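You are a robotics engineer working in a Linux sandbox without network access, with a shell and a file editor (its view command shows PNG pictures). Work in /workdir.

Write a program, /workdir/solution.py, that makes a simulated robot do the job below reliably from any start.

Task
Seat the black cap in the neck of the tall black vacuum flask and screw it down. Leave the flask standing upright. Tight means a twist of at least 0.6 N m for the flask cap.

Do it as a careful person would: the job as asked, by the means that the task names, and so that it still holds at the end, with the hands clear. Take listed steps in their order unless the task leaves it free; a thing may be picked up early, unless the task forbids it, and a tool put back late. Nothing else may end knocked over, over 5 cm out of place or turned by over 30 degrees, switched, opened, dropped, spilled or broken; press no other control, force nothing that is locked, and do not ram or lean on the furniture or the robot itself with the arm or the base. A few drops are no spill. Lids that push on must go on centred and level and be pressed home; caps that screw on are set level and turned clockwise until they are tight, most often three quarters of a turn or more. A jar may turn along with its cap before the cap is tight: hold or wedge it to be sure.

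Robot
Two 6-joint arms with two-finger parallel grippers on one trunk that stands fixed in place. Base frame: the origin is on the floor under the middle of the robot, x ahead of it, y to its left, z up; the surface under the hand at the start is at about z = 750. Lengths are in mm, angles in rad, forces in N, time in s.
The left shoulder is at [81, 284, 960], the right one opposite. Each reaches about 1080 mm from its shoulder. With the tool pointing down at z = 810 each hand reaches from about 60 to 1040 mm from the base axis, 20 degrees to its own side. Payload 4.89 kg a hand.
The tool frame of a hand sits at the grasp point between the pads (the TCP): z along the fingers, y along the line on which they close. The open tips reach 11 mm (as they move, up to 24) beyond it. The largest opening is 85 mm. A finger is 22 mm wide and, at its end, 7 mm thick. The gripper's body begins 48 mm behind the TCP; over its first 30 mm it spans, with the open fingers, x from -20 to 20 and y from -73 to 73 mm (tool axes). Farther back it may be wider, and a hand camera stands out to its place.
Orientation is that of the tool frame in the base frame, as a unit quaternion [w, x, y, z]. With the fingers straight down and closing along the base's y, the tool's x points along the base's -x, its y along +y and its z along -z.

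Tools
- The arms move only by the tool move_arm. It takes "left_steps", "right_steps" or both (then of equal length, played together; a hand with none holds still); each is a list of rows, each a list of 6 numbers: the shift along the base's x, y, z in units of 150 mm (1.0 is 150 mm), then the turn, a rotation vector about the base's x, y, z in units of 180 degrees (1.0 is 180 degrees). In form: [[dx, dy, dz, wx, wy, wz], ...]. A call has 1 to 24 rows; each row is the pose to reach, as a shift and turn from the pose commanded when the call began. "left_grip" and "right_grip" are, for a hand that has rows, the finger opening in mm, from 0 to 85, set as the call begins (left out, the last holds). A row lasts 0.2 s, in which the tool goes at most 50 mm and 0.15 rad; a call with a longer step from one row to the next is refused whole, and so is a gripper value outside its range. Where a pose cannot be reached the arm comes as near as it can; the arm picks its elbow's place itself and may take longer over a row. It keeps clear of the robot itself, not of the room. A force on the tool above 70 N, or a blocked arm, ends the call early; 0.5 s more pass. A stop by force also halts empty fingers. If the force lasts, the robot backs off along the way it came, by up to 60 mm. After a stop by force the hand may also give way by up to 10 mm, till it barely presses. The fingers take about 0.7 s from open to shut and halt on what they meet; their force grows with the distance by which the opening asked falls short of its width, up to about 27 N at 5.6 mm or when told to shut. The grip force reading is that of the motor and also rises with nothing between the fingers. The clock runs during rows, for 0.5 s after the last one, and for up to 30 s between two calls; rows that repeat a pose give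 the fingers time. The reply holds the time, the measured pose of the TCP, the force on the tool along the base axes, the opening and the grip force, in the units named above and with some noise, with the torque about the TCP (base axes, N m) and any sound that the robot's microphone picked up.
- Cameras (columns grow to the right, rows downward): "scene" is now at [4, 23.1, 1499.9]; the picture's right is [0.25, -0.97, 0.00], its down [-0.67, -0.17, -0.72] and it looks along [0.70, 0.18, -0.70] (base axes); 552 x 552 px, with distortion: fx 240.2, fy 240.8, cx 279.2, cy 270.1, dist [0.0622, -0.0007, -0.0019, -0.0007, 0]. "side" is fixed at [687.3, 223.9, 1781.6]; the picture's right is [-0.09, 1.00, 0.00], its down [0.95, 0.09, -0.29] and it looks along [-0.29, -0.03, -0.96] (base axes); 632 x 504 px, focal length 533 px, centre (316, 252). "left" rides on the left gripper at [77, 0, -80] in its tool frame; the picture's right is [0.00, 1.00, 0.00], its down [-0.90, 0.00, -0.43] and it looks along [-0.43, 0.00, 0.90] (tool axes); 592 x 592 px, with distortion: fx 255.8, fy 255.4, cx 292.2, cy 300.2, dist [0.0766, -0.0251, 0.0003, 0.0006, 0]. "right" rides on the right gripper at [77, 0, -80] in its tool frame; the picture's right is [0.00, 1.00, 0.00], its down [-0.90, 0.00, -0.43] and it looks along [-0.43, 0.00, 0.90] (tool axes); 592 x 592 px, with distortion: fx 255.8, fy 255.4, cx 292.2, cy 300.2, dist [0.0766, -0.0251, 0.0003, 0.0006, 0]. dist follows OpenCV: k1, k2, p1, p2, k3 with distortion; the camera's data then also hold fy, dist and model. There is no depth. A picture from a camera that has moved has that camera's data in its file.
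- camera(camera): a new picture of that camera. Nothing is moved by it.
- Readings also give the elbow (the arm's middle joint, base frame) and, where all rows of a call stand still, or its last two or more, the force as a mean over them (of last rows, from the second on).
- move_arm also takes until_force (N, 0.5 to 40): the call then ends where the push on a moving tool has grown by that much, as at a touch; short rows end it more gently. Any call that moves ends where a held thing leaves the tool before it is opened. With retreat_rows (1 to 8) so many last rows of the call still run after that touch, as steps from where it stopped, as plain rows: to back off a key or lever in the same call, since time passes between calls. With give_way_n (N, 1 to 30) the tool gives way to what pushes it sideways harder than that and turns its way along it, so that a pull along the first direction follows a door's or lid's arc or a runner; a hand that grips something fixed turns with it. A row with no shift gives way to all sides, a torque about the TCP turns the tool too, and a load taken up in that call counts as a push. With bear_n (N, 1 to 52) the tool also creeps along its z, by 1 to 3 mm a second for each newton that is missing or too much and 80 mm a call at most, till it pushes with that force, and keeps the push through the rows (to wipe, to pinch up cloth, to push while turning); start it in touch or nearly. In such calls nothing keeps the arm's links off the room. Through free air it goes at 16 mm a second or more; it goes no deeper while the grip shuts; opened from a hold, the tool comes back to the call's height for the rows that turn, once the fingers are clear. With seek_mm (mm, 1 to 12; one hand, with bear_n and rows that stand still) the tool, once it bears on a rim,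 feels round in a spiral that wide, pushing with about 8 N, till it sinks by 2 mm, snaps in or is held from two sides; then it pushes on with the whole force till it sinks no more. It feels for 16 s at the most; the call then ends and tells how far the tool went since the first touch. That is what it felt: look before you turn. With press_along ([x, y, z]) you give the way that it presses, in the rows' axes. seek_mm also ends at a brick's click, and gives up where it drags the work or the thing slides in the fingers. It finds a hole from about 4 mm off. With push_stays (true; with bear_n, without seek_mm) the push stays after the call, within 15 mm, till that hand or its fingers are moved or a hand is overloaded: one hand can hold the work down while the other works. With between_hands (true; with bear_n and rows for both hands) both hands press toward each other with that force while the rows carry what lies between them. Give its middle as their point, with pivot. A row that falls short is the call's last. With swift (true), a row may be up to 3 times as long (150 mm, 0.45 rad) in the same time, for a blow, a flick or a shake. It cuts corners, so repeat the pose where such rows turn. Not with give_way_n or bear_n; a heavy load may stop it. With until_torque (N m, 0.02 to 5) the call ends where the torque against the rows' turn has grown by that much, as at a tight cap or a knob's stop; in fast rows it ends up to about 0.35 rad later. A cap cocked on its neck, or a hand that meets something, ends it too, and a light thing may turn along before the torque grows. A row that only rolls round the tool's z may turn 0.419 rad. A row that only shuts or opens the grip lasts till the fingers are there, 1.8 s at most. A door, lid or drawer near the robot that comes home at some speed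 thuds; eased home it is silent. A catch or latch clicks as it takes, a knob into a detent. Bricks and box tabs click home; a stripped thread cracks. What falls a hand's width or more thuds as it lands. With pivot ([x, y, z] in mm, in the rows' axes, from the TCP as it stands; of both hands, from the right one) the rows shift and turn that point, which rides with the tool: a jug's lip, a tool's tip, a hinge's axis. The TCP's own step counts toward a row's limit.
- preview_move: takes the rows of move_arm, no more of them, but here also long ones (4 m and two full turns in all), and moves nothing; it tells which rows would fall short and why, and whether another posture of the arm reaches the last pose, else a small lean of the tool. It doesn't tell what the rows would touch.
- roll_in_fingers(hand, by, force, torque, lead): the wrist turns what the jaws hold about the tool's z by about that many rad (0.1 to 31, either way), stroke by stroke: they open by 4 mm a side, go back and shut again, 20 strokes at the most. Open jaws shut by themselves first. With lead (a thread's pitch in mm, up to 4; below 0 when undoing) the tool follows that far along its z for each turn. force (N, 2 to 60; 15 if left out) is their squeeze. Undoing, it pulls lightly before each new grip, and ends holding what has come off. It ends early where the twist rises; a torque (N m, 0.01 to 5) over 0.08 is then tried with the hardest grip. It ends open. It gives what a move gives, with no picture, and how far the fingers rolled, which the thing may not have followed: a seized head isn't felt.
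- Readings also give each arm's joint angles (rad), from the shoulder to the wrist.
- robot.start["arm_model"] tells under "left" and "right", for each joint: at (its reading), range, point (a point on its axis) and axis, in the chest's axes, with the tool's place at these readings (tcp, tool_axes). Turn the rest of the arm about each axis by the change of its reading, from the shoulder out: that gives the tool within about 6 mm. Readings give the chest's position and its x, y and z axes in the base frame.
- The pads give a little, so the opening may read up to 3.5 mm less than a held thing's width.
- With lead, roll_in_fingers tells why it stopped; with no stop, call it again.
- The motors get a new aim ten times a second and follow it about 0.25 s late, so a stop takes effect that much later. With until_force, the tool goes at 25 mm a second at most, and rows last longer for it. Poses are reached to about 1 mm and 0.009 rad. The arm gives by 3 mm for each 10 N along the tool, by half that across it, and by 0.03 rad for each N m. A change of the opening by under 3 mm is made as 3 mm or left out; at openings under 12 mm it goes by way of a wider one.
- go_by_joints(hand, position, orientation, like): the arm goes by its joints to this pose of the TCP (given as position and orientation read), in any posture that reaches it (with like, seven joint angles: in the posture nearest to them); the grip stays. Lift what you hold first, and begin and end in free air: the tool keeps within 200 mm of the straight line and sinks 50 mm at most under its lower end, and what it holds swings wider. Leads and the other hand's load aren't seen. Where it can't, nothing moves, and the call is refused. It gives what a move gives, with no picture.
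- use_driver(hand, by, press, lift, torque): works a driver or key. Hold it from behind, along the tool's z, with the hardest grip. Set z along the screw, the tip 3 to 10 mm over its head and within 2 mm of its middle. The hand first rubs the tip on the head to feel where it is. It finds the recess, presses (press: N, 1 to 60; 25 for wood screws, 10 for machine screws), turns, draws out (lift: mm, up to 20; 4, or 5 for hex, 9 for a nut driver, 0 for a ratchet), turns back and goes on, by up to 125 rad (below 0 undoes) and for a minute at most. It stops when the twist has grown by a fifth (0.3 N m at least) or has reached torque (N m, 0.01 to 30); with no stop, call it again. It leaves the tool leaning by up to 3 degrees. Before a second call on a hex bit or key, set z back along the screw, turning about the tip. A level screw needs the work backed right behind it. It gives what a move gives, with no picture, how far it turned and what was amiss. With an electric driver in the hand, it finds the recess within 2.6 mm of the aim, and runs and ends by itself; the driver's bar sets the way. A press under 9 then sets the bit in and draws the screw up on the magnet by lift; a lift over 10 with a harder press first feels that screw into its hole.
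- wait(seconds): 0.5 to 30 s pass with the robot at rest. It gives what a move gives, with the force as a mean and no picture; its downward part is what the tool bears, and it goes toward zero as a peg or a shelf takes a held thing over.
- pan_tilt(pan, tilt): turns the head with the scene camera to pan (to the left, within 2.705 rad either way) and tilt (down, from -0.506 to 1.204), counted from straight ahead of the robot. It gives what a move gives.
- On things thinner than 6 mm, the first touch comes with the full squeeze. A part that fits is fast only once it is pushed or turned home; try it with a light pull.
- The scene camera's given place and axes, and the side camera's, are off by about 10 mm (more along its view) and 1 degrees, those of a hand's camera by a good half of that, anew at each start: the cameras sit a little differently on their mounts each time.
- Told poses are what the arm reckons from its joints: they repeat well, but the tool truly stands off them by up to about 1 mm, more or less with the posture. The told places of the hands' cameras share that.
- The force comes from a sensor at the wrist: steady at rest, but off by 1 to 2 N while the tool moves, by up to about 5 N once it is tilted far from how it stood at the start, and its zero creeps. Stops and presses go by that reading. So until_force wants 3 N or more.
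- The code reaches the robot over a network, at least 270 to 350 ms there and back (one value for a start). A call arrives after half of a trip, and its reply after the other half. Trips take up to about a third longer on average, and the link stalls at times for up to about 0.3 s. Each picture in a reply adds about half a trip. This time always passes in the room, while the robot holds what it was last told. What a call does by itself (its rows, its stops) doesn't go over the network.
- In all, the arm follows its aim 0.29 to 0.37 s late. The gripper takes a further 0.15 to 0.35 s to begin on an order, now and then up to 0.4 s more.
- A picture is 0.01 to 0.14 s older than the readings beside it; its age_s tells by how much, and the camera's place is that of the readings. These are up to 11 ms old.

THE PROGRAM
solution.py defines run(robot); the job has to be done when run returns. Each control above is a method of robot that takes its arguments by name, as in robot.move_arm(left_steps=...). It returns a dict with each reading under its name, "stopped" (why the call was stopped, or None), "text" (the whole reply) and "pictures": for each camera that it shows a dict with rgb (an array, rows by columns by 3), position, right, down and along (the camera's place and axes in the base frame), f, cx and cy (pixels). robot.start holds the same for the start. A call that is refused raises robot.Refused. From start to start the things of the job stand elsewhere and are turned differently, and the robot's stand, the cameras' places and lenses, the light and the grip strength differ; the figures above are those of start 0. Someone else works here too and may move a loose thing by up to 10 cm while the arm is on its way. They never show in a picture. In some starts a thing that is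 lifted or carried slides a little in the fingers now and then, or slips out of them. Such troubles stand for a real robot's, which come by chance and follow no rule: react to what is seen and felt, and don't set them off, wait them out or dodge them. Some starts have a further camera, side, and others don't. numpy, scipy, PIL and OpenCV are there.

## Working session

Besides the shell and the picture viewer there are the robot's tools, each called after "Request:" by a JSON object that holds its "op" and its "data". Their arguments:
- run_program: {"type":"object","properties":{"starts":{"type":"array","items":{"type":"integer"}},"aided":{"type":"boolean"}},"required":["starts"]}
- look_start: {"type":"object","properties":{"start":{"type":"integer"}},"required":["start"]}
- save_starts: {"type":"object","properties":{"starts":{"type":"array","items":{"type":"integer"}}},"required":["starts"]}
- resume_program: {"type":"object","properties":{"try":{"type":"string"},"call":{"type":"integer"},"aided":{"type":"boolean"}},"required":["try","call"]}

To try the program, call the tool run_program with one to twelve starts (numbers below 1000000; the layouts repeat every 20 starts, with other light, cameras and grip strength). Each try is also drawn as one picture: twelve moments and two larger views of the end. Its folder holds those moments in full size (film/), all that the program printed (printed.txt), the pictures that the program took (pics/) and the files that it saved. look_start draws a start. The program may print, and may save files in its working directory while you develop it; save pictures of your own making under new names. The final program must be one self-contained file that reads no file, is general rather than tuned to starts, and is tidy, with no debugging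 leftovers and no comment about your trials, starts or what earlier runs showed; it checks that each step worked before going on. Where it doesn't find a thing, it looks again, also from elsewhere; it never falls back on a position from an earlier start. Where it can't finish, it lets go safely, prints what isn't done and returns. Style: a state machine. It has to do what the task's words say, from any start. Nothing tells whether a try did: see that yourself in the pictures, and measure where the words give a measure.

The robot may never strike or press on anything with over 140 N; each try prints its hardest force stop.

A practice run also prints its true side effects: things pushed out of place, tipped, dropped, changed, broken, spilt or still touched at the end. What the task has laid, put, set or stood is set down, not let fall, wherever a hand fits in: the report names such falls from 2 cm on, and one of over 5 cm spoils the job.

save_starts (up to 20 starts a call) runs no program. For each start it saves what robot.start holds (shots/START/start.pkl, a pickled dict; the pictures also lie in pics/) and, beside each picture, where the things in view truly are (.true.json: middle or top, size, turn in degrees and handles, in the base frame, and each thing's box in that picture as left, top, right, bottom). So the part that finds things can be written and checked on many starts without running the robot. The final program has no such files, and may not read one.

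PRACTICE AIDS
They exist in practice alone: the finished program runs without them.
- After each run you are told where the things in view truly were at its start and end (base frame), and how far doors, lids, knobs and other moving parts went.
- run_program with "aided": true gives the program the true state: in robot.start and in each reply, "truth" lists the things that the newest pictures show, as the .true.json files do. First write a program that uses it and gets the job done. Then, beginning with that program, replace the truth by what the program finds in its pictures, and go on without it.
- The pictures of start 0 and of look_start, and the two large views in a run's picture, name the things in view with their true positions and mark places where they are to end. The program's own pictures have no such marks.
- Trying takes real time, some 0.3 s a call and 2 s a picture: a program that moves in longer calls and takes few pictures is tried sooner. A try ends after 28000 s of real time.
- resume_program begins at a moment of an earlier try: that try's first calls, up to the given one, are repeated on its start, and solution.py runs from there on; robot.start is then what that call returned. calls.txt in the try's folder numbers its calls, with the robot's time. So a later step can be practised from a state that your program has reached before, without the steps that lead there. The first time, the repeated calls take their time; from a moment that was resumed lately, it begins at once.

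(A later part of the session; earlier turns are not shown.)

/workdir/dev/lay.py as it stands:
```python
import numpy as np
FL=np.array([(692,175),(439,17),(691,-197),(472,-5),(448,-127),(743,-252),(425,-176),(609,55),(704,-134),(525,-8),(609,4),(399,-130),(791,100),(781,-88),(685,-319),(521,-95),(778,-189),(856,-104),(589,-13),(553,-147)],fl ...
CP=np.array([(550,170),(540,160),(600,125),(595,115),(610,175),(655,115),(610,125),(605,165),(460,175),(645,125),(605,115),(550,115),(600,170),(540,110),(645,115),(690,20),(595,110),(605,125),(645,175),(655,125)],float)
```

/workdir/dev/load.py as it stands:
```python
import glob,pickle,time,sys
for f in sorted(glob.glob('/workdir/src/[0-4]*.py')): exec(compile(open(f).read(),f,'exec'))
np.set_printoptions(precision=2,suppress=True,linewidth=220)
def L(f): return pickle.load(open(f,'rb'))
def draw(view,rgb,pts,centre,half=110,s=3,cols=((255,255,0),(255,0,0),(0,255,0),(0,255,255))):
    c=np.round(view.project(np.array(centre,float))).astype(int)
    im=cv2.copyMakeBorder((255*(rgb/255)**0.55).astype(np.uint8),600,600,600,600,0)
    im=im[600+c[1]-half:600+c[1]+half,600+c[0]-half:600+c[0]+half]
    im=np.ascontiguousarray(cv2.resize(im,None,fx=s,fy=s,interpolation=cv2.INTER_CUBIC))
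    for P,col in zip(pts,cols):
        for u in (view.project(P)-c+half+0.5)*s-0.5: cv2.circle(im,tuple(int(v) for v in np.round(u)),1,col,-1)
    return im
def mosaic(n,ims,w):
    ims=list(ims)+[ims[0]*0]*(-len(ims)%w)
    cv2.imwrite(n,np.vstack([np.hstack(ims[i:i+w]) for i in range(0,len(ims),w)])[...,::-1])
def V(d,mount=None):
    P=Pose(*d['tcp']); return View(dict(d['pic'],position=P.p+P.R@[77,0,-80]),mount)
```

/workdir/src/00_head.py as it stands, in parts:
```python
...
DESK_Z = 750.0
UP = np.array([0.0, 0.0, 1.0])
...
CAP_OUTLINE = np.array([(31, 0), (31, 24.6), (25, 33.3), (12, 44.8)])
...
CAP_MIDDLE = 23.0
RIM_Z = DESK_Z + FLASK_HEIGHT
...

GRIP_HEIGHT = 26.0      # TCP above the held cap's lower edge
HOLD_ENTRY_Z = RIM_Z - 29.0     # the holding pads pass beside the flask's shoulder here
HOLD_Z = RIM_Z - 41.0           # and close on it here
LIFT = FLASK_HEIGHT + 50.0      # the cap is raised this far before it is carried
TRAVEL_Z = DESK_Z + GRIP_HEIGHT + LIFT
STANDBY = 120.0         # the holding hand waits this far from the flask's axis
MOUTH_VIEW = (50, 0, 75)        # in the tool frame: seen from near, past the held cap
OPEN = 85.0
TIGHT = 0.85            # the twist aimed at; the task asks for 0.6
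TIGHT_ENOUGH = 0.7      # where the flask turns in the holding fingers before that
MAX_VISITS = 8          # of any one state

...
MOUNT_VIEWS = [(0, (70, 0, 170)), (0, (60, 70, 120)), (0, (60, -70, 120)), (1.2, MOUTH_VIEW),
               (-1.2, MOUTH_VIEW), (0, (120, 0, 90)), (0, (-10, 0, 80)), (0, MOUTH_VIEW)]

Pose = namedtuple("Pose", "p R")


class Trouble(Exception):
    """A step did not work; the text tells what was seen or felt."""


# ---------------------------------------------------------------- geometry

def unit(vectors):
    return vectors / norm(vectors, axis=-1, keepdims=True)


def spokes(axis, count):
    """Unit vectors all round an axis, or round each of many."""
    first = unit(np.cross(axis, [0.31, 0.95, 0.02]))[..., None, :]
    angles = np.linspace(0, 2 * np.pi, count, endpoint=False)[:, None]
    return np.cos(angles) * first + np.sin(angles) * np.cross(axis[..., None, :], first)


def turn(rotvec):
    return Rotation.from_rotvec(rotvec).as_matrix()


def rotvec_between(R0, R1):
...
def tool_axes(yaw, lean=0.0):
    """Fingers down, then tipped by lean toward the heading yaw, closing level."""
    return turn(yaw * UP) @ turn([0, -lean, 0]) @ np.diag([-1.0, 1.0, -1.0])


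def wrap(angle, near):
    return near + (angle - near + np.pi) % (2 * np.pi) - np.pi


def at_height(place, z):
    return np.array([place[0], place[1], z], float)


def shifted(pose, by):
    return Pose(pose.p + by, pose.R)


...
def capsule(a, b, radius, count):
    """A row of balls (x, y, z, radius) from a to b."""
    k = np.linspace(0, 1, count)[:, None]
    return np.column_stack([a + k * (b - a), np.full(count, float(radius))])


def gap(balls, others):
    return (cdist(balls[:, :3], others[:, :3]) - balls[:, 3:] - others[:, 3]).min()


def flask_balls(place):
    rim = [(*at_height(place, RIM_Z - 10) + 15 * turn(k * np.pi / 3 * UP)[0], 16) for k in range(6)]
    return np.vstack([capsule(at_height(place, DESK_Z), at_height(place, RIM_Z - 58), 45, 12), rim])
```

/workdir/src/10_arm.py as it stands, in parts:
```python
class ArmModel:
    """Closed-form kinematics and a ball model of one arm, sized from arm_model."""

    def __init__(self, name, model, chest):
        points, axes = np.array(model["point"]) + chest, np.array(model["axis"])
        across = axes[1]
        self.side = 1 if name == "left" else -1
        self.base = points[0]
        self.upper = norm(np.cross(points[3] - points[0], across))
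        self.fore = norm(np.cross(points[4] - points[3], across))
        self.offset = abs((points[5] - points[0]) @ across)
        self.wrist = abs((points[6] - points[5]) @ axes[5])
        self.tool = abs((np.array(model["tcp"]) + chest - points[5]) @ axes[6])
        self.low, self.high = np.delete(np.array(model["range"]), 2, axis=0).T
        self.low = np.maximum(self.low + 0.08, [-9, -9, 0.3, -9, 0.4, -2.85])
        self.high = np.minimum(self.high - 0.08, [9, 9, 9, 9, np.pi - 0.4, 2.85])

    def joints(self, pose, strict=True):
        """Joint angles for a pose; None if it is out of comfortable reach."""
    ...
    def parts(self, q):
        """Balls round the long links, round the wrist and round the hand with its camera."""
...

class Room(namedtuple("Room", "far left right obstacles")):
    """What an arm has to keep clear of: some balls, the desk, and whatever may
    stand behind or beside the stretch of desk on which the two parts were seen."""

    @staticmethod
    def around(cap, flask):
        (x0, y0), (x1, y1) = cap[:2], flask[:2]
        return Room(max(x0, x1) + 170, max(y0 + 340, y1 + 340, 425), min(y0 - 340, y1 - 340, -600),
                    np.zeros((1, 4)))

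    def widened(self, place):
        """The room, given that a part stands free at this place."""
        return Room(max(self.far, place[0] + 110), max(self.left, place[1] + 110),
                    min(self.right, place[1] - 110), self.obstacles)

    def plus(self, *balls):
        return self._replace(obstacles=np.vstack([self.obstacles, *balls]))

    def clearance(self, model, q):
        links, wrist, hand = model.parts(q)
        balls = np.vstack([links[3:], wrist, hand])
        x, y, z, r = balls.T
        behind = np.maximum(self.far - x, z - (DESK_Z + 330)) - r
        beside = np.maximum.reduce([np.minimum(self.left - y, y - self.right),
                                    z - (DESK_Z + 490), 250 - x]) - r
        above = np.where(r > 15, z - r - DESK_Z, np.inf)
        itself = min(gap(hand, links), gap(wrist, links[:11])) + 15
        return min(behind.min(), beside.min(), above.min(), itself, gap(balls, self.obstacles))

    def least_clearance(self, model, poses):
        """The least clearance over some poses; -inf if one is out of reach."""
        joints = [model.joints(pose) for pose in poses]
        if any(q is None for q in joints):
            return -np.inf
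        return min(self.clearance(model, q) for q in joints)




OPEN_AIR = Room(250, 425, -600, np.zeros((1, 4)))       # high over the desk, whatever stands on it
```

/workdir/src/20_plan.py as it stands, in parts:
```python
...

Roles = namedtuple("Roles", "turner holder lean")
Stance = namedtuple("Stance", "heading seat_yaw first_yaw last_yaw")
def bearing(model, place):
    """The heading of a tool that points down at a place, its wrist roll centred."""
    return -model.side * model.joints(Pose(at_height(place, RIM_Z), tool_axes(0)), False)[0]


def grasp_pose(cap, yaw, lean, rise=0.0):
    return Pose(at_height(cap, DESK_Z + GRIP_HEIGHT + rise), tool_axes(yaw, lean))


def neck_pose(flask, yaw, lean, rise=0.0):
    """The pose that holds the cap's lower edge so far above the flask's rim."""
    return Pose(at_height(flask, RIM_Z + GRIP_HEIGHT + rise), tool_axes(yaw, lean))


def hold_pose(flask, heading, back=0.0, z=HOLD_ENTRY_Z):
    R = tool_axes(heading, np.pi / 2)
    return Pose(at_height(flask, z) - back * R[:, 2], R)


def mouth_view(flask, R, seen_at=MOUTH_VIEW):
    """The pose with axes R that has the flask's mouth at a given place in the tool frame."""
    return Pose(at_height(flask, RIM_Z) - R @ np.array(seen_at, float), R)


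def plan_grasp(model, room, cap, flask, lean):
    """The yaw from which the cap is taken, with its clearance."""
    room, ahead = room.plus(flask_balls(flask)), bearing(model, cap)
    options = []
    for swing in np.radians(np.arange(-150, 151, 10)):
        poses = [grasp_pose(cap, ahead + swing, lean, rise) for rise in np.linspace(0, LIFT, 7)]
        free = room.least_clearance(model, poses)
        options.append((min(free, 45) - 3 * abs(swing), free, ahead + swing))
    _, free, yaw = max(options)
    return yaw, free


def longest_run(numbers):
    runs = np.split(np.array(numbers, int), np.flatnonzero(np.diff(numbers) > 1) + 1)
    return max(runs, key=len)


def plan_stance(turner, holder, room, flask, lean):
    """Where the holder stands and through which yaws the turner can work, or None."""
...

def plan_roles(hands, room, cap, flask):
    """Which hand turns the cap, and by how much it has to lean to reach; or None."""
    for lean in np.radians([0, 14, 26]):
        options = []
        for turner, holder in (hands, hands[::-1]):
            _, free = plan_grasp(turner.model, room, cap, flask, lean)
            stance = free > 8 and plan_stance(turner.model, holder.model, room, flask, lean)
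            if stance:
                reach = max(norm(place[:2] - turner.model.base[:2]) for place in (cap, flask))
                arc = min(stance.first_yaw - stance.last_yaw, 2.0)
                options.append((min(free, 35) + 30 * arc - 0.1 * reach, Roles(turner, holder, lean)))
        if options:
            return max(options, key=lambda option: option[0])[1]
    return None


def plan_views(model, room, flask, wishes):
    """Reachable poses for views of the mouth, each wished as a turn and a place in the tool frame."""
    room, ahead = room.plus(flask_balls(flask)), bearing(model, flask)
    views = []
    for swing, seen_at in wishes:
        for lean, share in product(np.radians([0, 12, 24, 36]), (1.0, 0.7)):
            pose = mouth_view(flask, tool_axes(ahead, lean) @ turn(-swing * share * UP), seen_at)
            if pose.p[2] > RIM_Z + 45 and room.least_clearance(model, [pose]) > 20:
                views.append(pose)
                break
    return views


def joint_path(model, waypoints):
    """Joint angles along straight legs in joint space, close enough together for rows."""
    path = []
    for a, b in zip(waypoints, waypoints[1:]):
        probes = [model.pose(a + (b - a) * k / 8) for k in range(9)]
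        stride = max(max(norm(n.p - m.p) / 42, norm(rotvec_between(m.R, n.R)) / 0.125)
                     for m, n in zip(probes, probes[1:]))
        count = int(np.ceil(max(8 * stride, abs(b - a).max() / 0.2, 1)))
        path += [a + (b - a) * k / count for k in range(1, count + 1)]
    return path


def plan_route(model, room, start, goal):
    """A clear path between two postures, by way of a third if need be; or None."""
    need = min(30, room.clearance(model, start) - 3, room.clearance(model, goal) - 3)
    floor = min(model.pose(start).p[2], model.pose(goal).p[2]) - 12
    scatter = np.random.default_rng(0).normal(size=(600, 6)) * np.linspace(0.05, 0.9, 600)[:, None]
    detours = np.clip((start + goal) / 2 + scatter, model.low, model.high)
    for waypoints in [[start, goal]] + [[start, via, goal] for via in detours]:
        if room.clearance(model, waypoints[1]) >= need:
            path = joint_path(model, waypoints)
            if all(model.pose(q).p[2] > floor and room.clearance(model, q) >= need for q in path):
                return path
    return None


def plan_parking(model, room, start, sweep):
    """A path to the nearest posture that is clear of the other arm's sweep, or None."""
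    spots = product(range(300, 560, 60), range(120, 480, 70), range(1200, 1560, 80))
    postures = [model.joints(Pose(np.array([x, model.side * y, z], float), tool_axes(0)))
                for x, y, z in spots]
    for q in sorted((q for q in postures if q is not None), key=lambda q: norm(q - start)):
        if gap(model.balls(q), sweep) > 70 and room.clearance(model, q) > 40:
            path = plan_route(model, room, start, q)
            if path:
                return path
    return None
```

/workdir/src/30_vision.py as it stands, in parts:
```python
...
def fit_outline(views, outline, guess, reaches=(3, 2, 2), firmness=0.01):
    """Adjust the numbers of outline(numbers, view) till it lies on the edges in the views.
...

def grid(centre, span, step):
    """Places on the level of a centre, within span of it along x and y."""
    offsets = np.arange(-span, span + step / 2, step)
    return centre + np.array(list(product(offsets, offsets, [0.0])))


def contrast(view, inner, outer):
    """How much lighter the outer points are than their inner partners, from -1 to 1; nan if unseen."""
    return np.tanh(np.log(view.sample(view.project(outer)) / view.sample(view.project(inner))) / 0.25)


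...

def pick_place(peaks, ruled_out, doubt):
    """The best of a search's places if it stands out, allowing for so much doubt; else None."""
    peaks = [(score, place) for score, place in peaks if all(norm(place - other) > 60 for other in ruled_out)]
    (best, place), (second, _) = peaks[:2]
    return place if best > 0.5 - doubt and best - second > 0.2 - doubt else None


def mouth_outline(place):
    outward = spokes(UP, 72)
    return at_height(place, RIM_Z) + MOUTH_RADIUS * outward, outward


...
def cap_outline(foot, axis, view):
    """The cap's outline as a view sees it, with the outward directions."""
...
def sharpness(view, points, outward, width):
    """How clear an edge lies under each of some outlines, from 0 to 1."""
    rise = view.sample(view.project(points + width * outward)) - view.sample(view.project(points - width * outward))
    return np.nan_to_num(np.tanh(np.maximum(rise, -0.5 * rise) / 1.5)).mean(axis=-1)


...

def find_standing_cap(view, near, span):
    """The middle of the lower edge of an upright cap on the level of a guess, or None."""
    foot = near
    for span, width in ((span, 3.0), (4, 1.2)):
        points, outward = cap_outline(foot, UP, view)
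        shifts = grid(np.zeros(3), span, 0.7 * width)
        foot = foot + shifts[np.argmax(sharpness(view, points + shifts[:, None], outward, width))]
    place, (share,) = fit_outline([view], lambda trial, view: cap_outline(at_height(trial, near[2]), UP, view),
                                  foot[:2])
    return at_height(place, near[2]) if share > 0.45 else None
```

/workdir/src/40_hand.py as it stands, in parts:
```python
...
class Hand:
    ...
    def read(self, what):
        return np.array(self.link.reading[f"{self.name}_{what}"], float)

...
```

View /tmp/m.png

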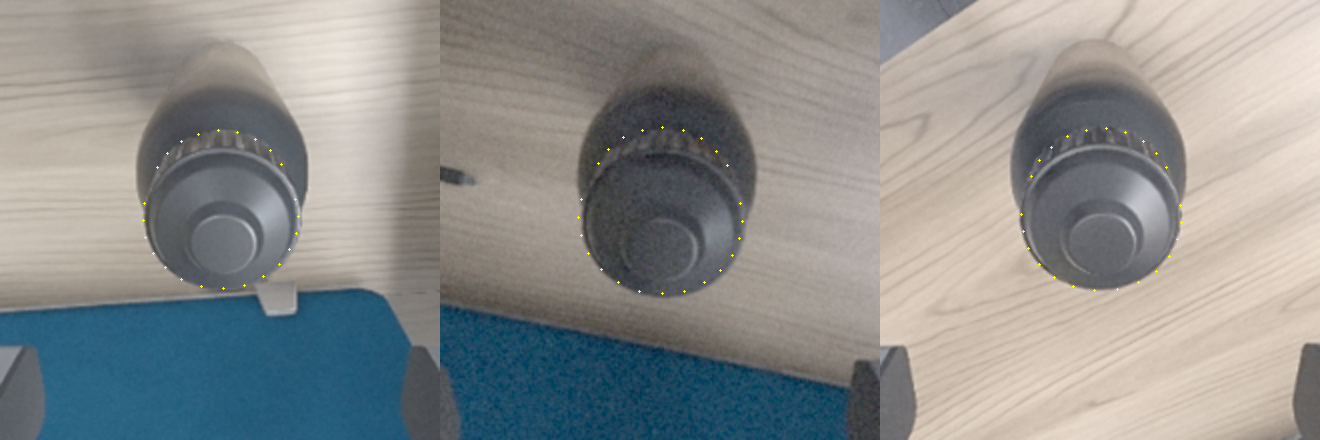

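```bash
cd /workdir && cp -r src /tmp/src_v1 && python3 - <<'E'
import re
def sub(f,a,b,n=1):
    s=open(f).read(); assert a in s,(f,a); open(f,'w').write(s.replace(a,b,n))
def between(f,a,b,new):
    s=open(f).read(); i=s.index(a); j=s.index(b,i) if b else len(s); open(f,'w').write(s[:i]+new+s[j:])
H='src/00_head.py'
sub(H,"GRIP_HEIGHT = 26.0      # TCP above the held cap's lower edge\n","GRIP_HEIGHT = 26.0      # TCP above the held cap's lower edge\nSKIRT_HEIGHT = 18.0     # the same along the axis of a cap that has tipped over\n")
sub(H,"MAX_VISITS = 8 ","MAX_VISITS = 12")
sub(H,'''Pose = namedtuple("Pose", "p R")
''','''Pose = namedtuple("Pose", "p R")


class Cap(namedtuple("Cap", "x y tilt azimuth", defaults=(0.0, 0.0))):
    """The cap on the desk: the place under its middle, how far and whither its top is tipped."""

    @property
    def place(self):
        return np.array([self.x, self.y, DESK_Z])

    @property
    def axis(self):
        return turn(self.azimuth * UP) @ [np.sin(self.tilt), 0.0, np.cos(self.tilt)]

    @property
    def foot(self):
        """The middle of the edge round its opening."""
        height = max(CAP_OUTLINE @ [abs(np.sin(self.tilt)), -np.cos(self.tilt)])
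        return at_height(self.place - CAP_MIDDLE * self.axis, DESK_Z + height)

    @property
    def level(self):
        return self.tilt in (0.0, np.pi)
''')
A='src/10_arm.py'
sub(A,"[-9, -9, 0.3, -9, 0.4, -2.85]","[-1.0, -0.5, 0.3, -9, 0.4, -2.85]")
sub(A,"[9, 9, 9, 9, np.pi - 0.4, 2.85]","[1.7, 9, 9, 9, np.pi - 0.4, 2.85]")
sub(A,"class ArmModel:","\n\nclass ArmModel:")
between(A,"class Room(","    def least_clearance",'''class Room(namedtuple("Room", "far left right obstacles")):
    """What an arm has to keep clear of: some balls, the desk, and whatever may
    stand behind or beside the stretch of desk on which the two parts were seen."""

    def widened(self, place, behind=110, beside=250):
        """The room, given that there is so much space round a place."""
        return Room(max(self.far, place[0] + behind), max(self.left, place[1] + beside),
                    min(self.right, place[1] - beside), self.obstacles)

    def plus(self, *balls):
        return self._replace(obstacles=np.vstack([self.obstacles, *balls]))

    def clearance(self, model, q):
        links, wrist, hand = model.parts(q)
        balls = np.vstack([links[3:], wrist, hand])
        x, y, z, r = balls.T
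        behind = np.maximum(self.far - x, z - (DESK_Z + 330))
        beside = np.maximum.reduce([self.left - y, z - (DESK_Z + 490), 230 - x])
        walls = np.minimum.reduce([y - self.right, 620 - y, x + 180])
        above = np.where(r > 15, z - DESK_Z, np.inf)
        fixed = (np.minimum.reduce([behind, beside, walls, above]) - r).min()
        itself = min(gap(hand, links), gap(wrist, links[:11])) + 15
        return min(fixed, itself, gap(balls, self.obstacles))

''')
between(A,"\n\n\n\n\nOPEN_AIR",None,'''


MAST = capsule(np.array([-30.0, 0.0, 850.0]), np.array([-30.0, 0.0, 1520.0]), 35, 16)
OPEN_AIR = Room(250, 425, -600, MAST)       # high over the desk, whatever stands on it
''')
P='src/20_plan.py'
between(P,"def grasp_pose","def neck_pose",'''def grasp_pose(cap, yaw, lean):
    point = cap.foot + (SKIRT_HEIGHT if cap.tilt else GRIP_HEIGHT) * cap.axis
    return Pose(at_height(point, max(point[2], DESK_Z + GRIP_HEIGHT)), tool_axes(yaw, lean))


def way_up(pose):
    return [shifted(pose, rise * UP) for rise in np.linspace(0, LIFT, 7)]


''')
between(P,"def plan_grasp","def longest_run",'''def plan_grasp(model, room, cap, lean, yaws=None):
    """The best of some poses from which the fingers close across the cap's skirt; its clearance."""
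    ahead = bearing(model, cap.place)
    options = []
    for yaw in ahead + np.radians(np.arange(-150, 151, 10)) if yaws is None else yaws:
        pose = grasp_pose(cap, yaw, lean)
        free = room.least_clearance(model, way_up(pose))
        options.append((min(free, 45) - 3 * abs(wrap(yaw, ahead) - ahead), pose, free))
    return max(options, key=lambda option: option[0])[1:]


def plan_putting(model, room, home, flask, lean):
    """A pose of this lean in which the cap is set down near its first place, or None."""
    spots = sorted(grid(home, 80, 80), key=lambda spot: norm(spot - home))
    for spot in spots:
        if norm((spot - flask)[:2]) > 150:
            pose, free = plan_grasp(model, room, Cap(*spot[:2]), lean)
            if free > 20:
                return pose
    return None


def plan_transfer(model, room, cap, home, flask):
    """Poses to take the cap and to set it down within reach, as upright as can be; or None."""
    leans = np.radians([35, 18, 0, -18, -35, -52, -66])
    puttings = {lean: plan_putting(model, room, home, flask, lean) for lean in leans}
    options = []
    for lean, way in product(leans[:5], (-1, 1)):
        yaws = None if cap.level else [cap.azimuth + (way < 0) * np.pi]
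        taking, free = plan_grasp(model, room, cap, lean, yaws)
        for last_lean, putting in puttings.items():
            if putting and free > 5:
                tilt_left = abs(way * cap.tilt - (last_lean - lean))
                effort = max(tilt_left, 0.3 * bool(cap.tilt)) + 0.2 * (abs(lean) + abs(last_lean))
                options.append((effort - min(free, 30) / 100, taking, putting))
    return min(options, key=lambda option: option[0])[1:] if options else None


''')
between(P,"def plan_roles","def plan_views",'''def plan_roles(hands, room, cap, flask):
    """Which hand turns the upright cap, how it leans to reach and how it grasps; or None."""
    for lean in np.radians([0, 14, 26]):
        options = []
        for turner, holder in (hands, hands[::-1]):
            taking, free = plan_grasp(turner.model, room.plus(flask_balls(flask)), cap, lean)
            stance = free > 8 and plan_stance(turner.model, holder.model, room, flask, lean)
            if stance:
                reach = max(norm((place - turner.model.base)[:2]) for place in (cap.place, flask))
                arc = min(stance.first_yaw - stance.last_yaw, 2.0)
                score = min(free, 35) + 30 * arc - 0.1 * reach + 20 * (turner.mount is not None)
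                options.append((score, Roles(turner, holder, lean, taking)))
        if options:
            return max(options, key=lambda option: option[0])[1]
    return None


''')
sub(P,'"turner holder lean")','"turner holder lean taking")')
sub(P,"def joint_path",'''def plan_lookouts(model, room, flask, place):
    """Up to three poses high above the desk that show a place on it from different sides."""
    column, options = flask_balls(flask), []
    for spot in grid(at_height(place, TRAVEL_Z), 360, 90):
        for lean in np.radians([0, 20, 35]):
            pose = Pose(spot, tool_axes(bearing(model, spot), lean))
            camera = spot + pose.R @ CAMERA_AT
            ray = unit(place - camera) @ pose.R
            if (ray[2] > 0.85 and ray[0] < 0.2 and gap(capsule(camera, place, 30, 25), column) > 0
                    and room.plus(column).least_clearance(model, [pose]) > 25):
                options.append(pose)
                break
    chosen = sorted(options, key=lambda pose: norm(pose.p - place))[:1]
    while options and len(chosen) < 3:
        chosen.append(max(options, key=lambda pose: min(norm(pose.p - other.p) for other in chosen)
                          - norm(pose.p - place)))
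    return chosen[::-1]


def joint_path''')
between(P,"def plan_route","def plan_parking",'''def plan_route(model, room, start, goal):
    """A clear path between two postures, by way of others if need be; or None."""
    ends = [(q, room.clearance(model, q) - 3) for q in (start, goal)]
    floor = min(model.pose(start).p[2], model.pose(goal).p[2]) - 12

    def fits(q):
        need = min(30, *(free + 20 * norm(q - end) for end, free in ends))
        return model.pose(q).p[2] > floor and room.clearance(model, q) >= need

    def joins(branch, q):
        return fits((branch[-1] + q) / 2) and all(map(fits, joint_path(model, [branch[-1], q])))

    def branch_to(tree, q):
        nearest = min(tree, key=lambda branch: norm(branch[-1] - q))
        return next((branch for branch in (tree[0], nearest)[:len(tree)] if joins(branch, q)), None)

    if joins([start], goal):
        return joint_path(model, [start, goal])
    trees, chance = ([[start]], [[goal]]), np.random.default_rng(0)
    for spread in np.linspace(0.05, 0.6, 800):
        via = start + (goal - start) * chance.random(6) + spread * chance.normal(size=6)
        via = np.clip(via, model.low, model.high)
        if fits(via):
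            branches = [branch_to(tree, via) for tree in trees]
            if all(branches):
                return joint_path(model, branches[0] + [via] + branches[1][::-1])
            for tree, branch in zip(trees, branches):
                if branch:
                    tree.append(branch + [via])
    return None


''')
sub(H,"OPEN = 85.0\n","CAMERA_AT = (77, 0, -80)        # in the tool frame\nOPEN = 85.0\n")
V='src/30_vision.py'
s=open(V).read(); i=s.index("def grid("); j=s.index("def contrast"); g=s[i:j]; open(V,'w').write(s[:i]+s[j:])
sub(H,"def shifted(",g+"def shifted(")
between(V,"def pick_place","def mouth_outline","")
between(V,"def find_standing_cap",None,'''def fit_cap(views, cap, span):
    """The cap that fits the views best, near a guess of its place and attitude; how well it fits."""
    def outline(numbers, view):
        trial = Cap(*numbers, *cap[len(numbers):])
        return cap_outline(trial.foot, trial.axis, view)

    for span, width in ((span, 3.0), (3, 1.5)):
        shifts, outlines = grid(np.zeros(3), span, 0.7 * width), [outline(cap, view) for view in views]
        scores = sum(sharpness(view, points + shifts[:, None], outward, width)
                     for view, (points, outward) in zip(views, outlines))
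        cap = Cap(*(cap.place + shifts[np.argmax(scores)])[:2], *cap[2:])
    numbers, shares = fit_outline(views, outline, cap[:2 if cap.level else 4])
    return Cap(*numbers, *cap[len(numbers):]), shares.mean()


def find_cap(views, near):
    """The cap, however it lies, near a place on the desk; or None."""
    near = fit_cap(views, Cap(*near[:2]), 40)[0]
    attitudes = [(0.0, 0.0), (np.pi, 0.0), *product(np.radians([40, 90, 135]), np.arange(8) * np.pi / 4)]
    fits = [fit_cap(views, Cap(near.x, near.y, *attitude), 10) for attitude in attitudes]
    cap, share = max(fits, key=lambda fit: fit[1] + 0.05 * fit[0].level)
    return cap if share > 0.5 else None
''')
E
cat > dev/tplan.py <<'E'
import sys
sys.path.insert(0,'/workdir/dev')
from load import *
from lay import *
class H: mount=None
def mk(s):
    d=L(f'/workdir/shots/{s}/start.pkl'); hands=[]
    for n in('left','right'):
        h=H();h.name=n;h.model=ArmModel(n,d['arm_model'][n],np.array(d['chest position']));h.q=np.delete(d[n+'_joint angles'],2);hands.append(h)
    return hands
def mover(rm,notes):
    def travel(h,o,pose,then=(),fixed=False):
        goal=h.model.joints(pose)
        if goal is None: notes.append('UNREACH');return
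        if fixed: path=plan_route(h.model,rm.plus(o.model.balls(o.q)),h.q,goal)
        else:
            path=plan_route(h.model,rm,h.q,goal)
            if path:
                sweep=np.vstack([h.model.balls(q) for q in [h.q]+path+[h.model.joints(p,False) for p in then]])
                if gap(o.model.balls(o.q),sweep)<35:
                    pk=plan_parking(o.model,rm.plus(h.model.balls(h.q)),o.q,sweep)
                    if pk is None: notes.append('NOPARK')
                    else: o.q=pk[-1];notes.append('p')
        if path is None: notes.append('NOROUTE')
        elif len(path)!=len(joint_path(h.model,[h.q,goal])): notes.append(f'via{len(path)}/{min(q[1] for q in path):.1f}')
        h.q=goal
    return travel
def trial(s,cap,fl,verbose=True):
    hands=mk(s); t=time.time(); fl=at_height(fl,RIM_Z); cap=Cap(*cap)
    room=OPEN_AIR.widened(FL[s]).widened(CP[s]).widened(fl,110,110).widened(cap.place,35,35)
    job=plan_roles(hands,room,cap,fl)
    if not job: print(s,cap.place[:2].round(),fl[:2].round(),'NO JOB');return
    T,Hd=job.turner,job.holder
    st=plan_stance(T.model,Hd.model,room,fl,job.lean)
    views=plan_views(T.model,room,fl,MOUNT_VIEWS); looks=plan_lookouts(T.model,room,fl,cap.place)
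    notes=[]; travel=mover(room.plus(flask_balls(fl)),notes)
    for v in views: travel(T,Hd,v,views)
    notes.append('|')
    for v in looks: travel(T,Hd,v,looks)
    notes.append('|')
    travel(T,Hd,way_up(job.taking)[-1],way_up(job.taking))
    travel(T,Hd,mouth_view(fl,tool_axes(st.seat_yaw,job.lean)),[neck_pose(fl,st.seat_yaw,job.lean,-20)])
    T.q=T.model.joints(neck_pose(fl,st.seat_yaw,job.lean,-17))
    notes.append('|')
    travel(Hd,T,hold_pose(fl,st.heading,STANDBY),fixed=True)
    if verbose or any(n.isupper() for n in notes) or len(views)<6 or len(looks)<3: print(s,cap.place[:2].round(),fl[:2].round(),T.name[0],'l%.0f'%np.degrees(job.lean),'fr%.0f'%room.plus(flask_balls(fl)).least_clearance(T.model,way_up(job.taking)),np.degrees(st).round(),len(views),[tuple(int(c) for c in (l.p-cap.place)[:2]) for l in looks],*notes,'%.1fs'%(time.time()-t))
if __name__=='__main__':
  if len(sys.argv)==1:
    for s in range(20): trial(s,CP[s],FL[s])
  else:
    rng=np.random.default_rng(int(sys.argv[1]))
    for s in list(range(20))*3:
        a=rng.uniform(0,7);dv=100*np.array([np.cos(a),np.sin(a)])
        c,f=(CP[s]+dv,FL[s]) if rng.random()<0.4 else (CP[s],FL[s]+dv)
        if norm(c-f)>85: trial(s,c,f,False)
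E
python3 dev/tplan.py
```

```text
0 [550. 170.] [692. 175.] l l0 fr24 [  34.  110.  110. -130.] 8 [(-180, -90), (-90, -270), (0, 0)] | p | | via27/0.0 1.9s
1 [540. 160.] [439.  17.] l l0 fr25 [  16.   87.   87. -153.] 8 [(90, -180), (-180, -180), (0, 0)] p | | | via37/-0.1 2.4s
2 [600. 125.] [ 691. -197.] r l0 fr74 [ -36.  128.  128. -112.] 8 [(0, -270), (-270, -90), (0, 0)] via13/0.4 | p | | via26/-0.2 1.7s
3 [595. 115.] [472.  -5.] l l0 fr16 [  22.   87.   87. -153.] 8 [(-180, -90), (0, -270), (0, 0)] p | | | via29/-0.2 1.5s
4 [610. 175.] [ 448. -127.] r l0 fr21 [-43. 141. 141. -99.] 8 [(-90, -270), (-360, -90), (0, 0)] | p | | via36/-0.3 2.3s
5 [655. 115.] [ 743. -252.] r l0 fr74 [ -36.  123.  123. -117.] 8 [(-90, -270), (-360, -90), (0, 0)] via11/0.5 | p p | | 1.7s
6 [610. 125.] [ 425. -176.] r l0 fr42 [ -47.  136.  136. -104.] 8 [(-90, -270), (-360, 0), (0, 0)] | p p | | via35/-0.2 1.7s
7 [605. 165.] [609.  55.] l l0 fr16 [  30.   98.   98. -142.] 8 [(-180, 90), (-180, -180), (0, 0)] p via15/-0.1 via7/0.5 via7/0.3 | | | via25/-0.2 2.3s
8 [460. 175.] [ 704. -134.] r l0 fr74 [ -32.  133.  133. -107.] 8 [(0, -270), (-270, -90), (0, 0)] via11/0.5 | p | | via29/-0.2 1.8s
9 [645. 125.] [525.  -8.] l l0 fr13 [  19.   90.   90. -150.] 8 [(-180, 90), (-270, -90), (0, 0)] p | | | via32/-0.2 2.5s
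10 [605. 115.] [609.   4.] l l0 fr16 [  27.   94.   94. -146.] 8 [(-180, 90), (-180, -180), (0, 0)] via11/0.5 | p | | via26/-0.2 1.7s
11 [550. 115.] [ 399. -130.] r l0 fr27 [-46. 143. 143. -97.] 8 [(0, -270), (-270, 90), (0, 0)] | p p | | via34/-0.2 2.2s
12 [600. 170.] [791. 100.] l l0 fr19 [  27. -104.  106. -134.] 8 [(-180, -90), (-90, -270), (0, 0)] via30/0.4 via17/0.5 via5/0.5 | p | via14/0.2 | via24/-0.1 3.3s
13 [540. 110.] [781. -88.] r l0 fr74 [ -26.  135.  135. -105.] 8 [(-270, 0), (-90, -270), (0, 0)] | p | | via25/-0.2 1.7s
14 [645. 115.] [ 685. -319.] r l0 fr74 [ -42.  117.  117. -123.] 8 [(-180, -270), (-360, 0), (0, 0)] via13/0.3 | p p | | via29/-0.0 1.8s
15 [690.  20.] [521. -95.] l l0 fr36 [   1.   83.   83. -157.] 8 [(-270, -90), (-180, 270), (0, 0)] p | p via10/-0.3 | | via40/-0.1 3.3s
16 [595. 110.] [ 778. -189.] r l0 fr74 [ -32.  128.  128. -112.] 8 [(-90, -270), (-360, 0), (0, 0)] via11/0.7 | p p | | via27/-0.2 1.6s
17 [605. 125.] [ 856. -104.] r l26 fr43 [-35.  83.  93.   3.] 8 [(-90, -270), (-360, 0), (0, 0)] | p | | via35/-0.1 4.7s
18 [645. 175.] [589. -13.] l l14 fr17 [  26.   92.   92. -148.] 8 [(-180, 90), (-180, -180), (0, 0)] via11/0.5 | | | via53/-0.2 1.7s
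19 [655. 125.] [ 553. -147.] l l0 fr12 [  -5.   81.   81. -159.] 8 [(-90, -270), (-270, -90), (0, 0)] p | | | via48/-0.2 2.3s
```

```bash
cd /workdir && cat > dev/ed.py <<'E'
def sub(f,a,b,n=1):
    s=open(f).read(); assert a in s,(f,a); open(f,'w').write(s.replace(a,b,n))
def between(f,a,b,new):
    s=open(f).read(); i=s.index(a); j=s.index(b,i) if b else len(s); open(f,'w').write(s[:i]+new+s[j:])
H,A,P,V,D,J=['/workdir/src/'+n+'.py' for n in('00_head','10_arm','20_plan','30_vision','40_hand','50_job')]
E
python3 - <<'E'
import sys; sys.path.insert(0,'dev')
from ed import *
between(A,"    def widened","    def plus",'''    def widened(self, place, behind=110, left=310, right=110):
        """The room, given that there is so much space round a place."""
        return Room(max(self.far, place[0] + behind), max(self.left, place[1] + left),
                    min(self.right, place[1] - right), self.obstacles)

''')
sub('dev/tplan.py',".widened(fl,110,110).widened(cap.place,35,35)",".widened(fl).widened(cap.place,35,35,35)")
E
(python3 dev/tplan.py 1 > /tmp/a.txt &  python3 dev/tplan.py 2 > /tmp/b.txt; wait); cat /tmp/a.txt /tmp/b.txt
```

```text
11 [550. 115.] [ 302. -155.] NO JOB
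14 [645. 115.] [ 765. -379.] NO JOB
4 [523. 224.] [ 448. -127.] r l0 fr44 [-43. 141. 141. -99.] 8 [(-90, -270), (-360, -90), (0, 0)] | p NOPARK | | via37/-0.1 3.0s
6 [610. 125.] [ 326. -165.] NO JOB
4 [686. 240.] [ 448. -127.] NO JOB
4 [682. 245.] [ 448. -127.] NO JOB
8 [373. 125.] [ 704. -134.] r l0 fr74 [ -32.  133.  133. -107.] 8 [(180, -180), (-180, 180), (0, 0)] via11/0.5 | NOPARK NOPARK NOPARK | p | 2.7s
17 [605. 125.] [ 956. -100.] NO JOB
```

```bash
cd /workdir && cat > /tmp/t1.py <<'E'
import sys; sys.path.insert(0,'/workdir/dev')
from tplan import *
hands=mk(1); Lh,Rh=hands
ys=np.arange(280,-441,-60)
print('     ',*['%5d'%y for y in ys])
for x in range(960,290,-55):
    row=[]
    for y in ys:
        fl=np.array([x,y,RIM_Z],float); room=OPEN_AIR.widened(fl).widened((550,max(y,100)))
        c=''
        for T,Hd in((Lh,Rh),(Rh,Lh)):
            for k,lean in enumerate(np.radians([0,14,26])):
                if plan_stance(T.model,Hd.model,room,fl,lean): c+=T.name[0]+str(k); break
        row.append('%5s'%(c or '-'))
    print('%5d'%x,*row,flush=True)
E
time python3 /tmp/t1.py
```

```text
        280   220   160   100    40   -20   -80  -140  -200  -260  -320  -380  -440
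  960     -     -     -     -     -     -     -     -     -     -     -     -     -
  905     -     -    l2     -     -     -    r2    r2    r2     -     -     -     -
  850    l0    l0    l1     -  l2r2  l2r2    r2    r1    r0    r0     -     -     -
  795    l0    l0    l0  l0r2  l1r2  l2r1  l2r0    r0    r0    r0    r0     -     -
  740    l0    l0  l0r2  l1r2  l0r0  l0r0  l1r0  l2r0  l2r0    r0    r0    r0     -
  685    l0  l0r2  l0r2  l0r0  l0r0  l0r0  l0r0  l1r0  l2r0  l2r0    r0    r0     -
  630  l0r2  l0r2  l0r0  l0r0  l0r0  l0r0  l0r0  l0r0  l1r0  l2r0    r0    r0    r1
  575  l0r2  l0r0  l0r0  l0r0  l0r0  l0r0  l0r0  l0r0  l0r0  l2r0  l2r0    r0    r1
  520    l0    l0  l0r0  l0r0  l0r0  l0r0  l0r0  l0r0  l0r0    r0    r0    r0    r1
  465    l0    l0    l0  l0r0  l0r0  l0r0  l0r0    r0    r0    r0    r0    r0    r0
  410    l0    l0    l0    l0  l0r0  l0r0    r0    r0    r0    r0    r0    r0    r0
  355     -     -    l0    l0    l0    r0    r0    r0     -     -     -     -     -
  300     -     -     -     -    l0     -    r0     -     -     -     -     -     -
real	1m14.386s
user	1m14.456s
sys	0m0.111s
```

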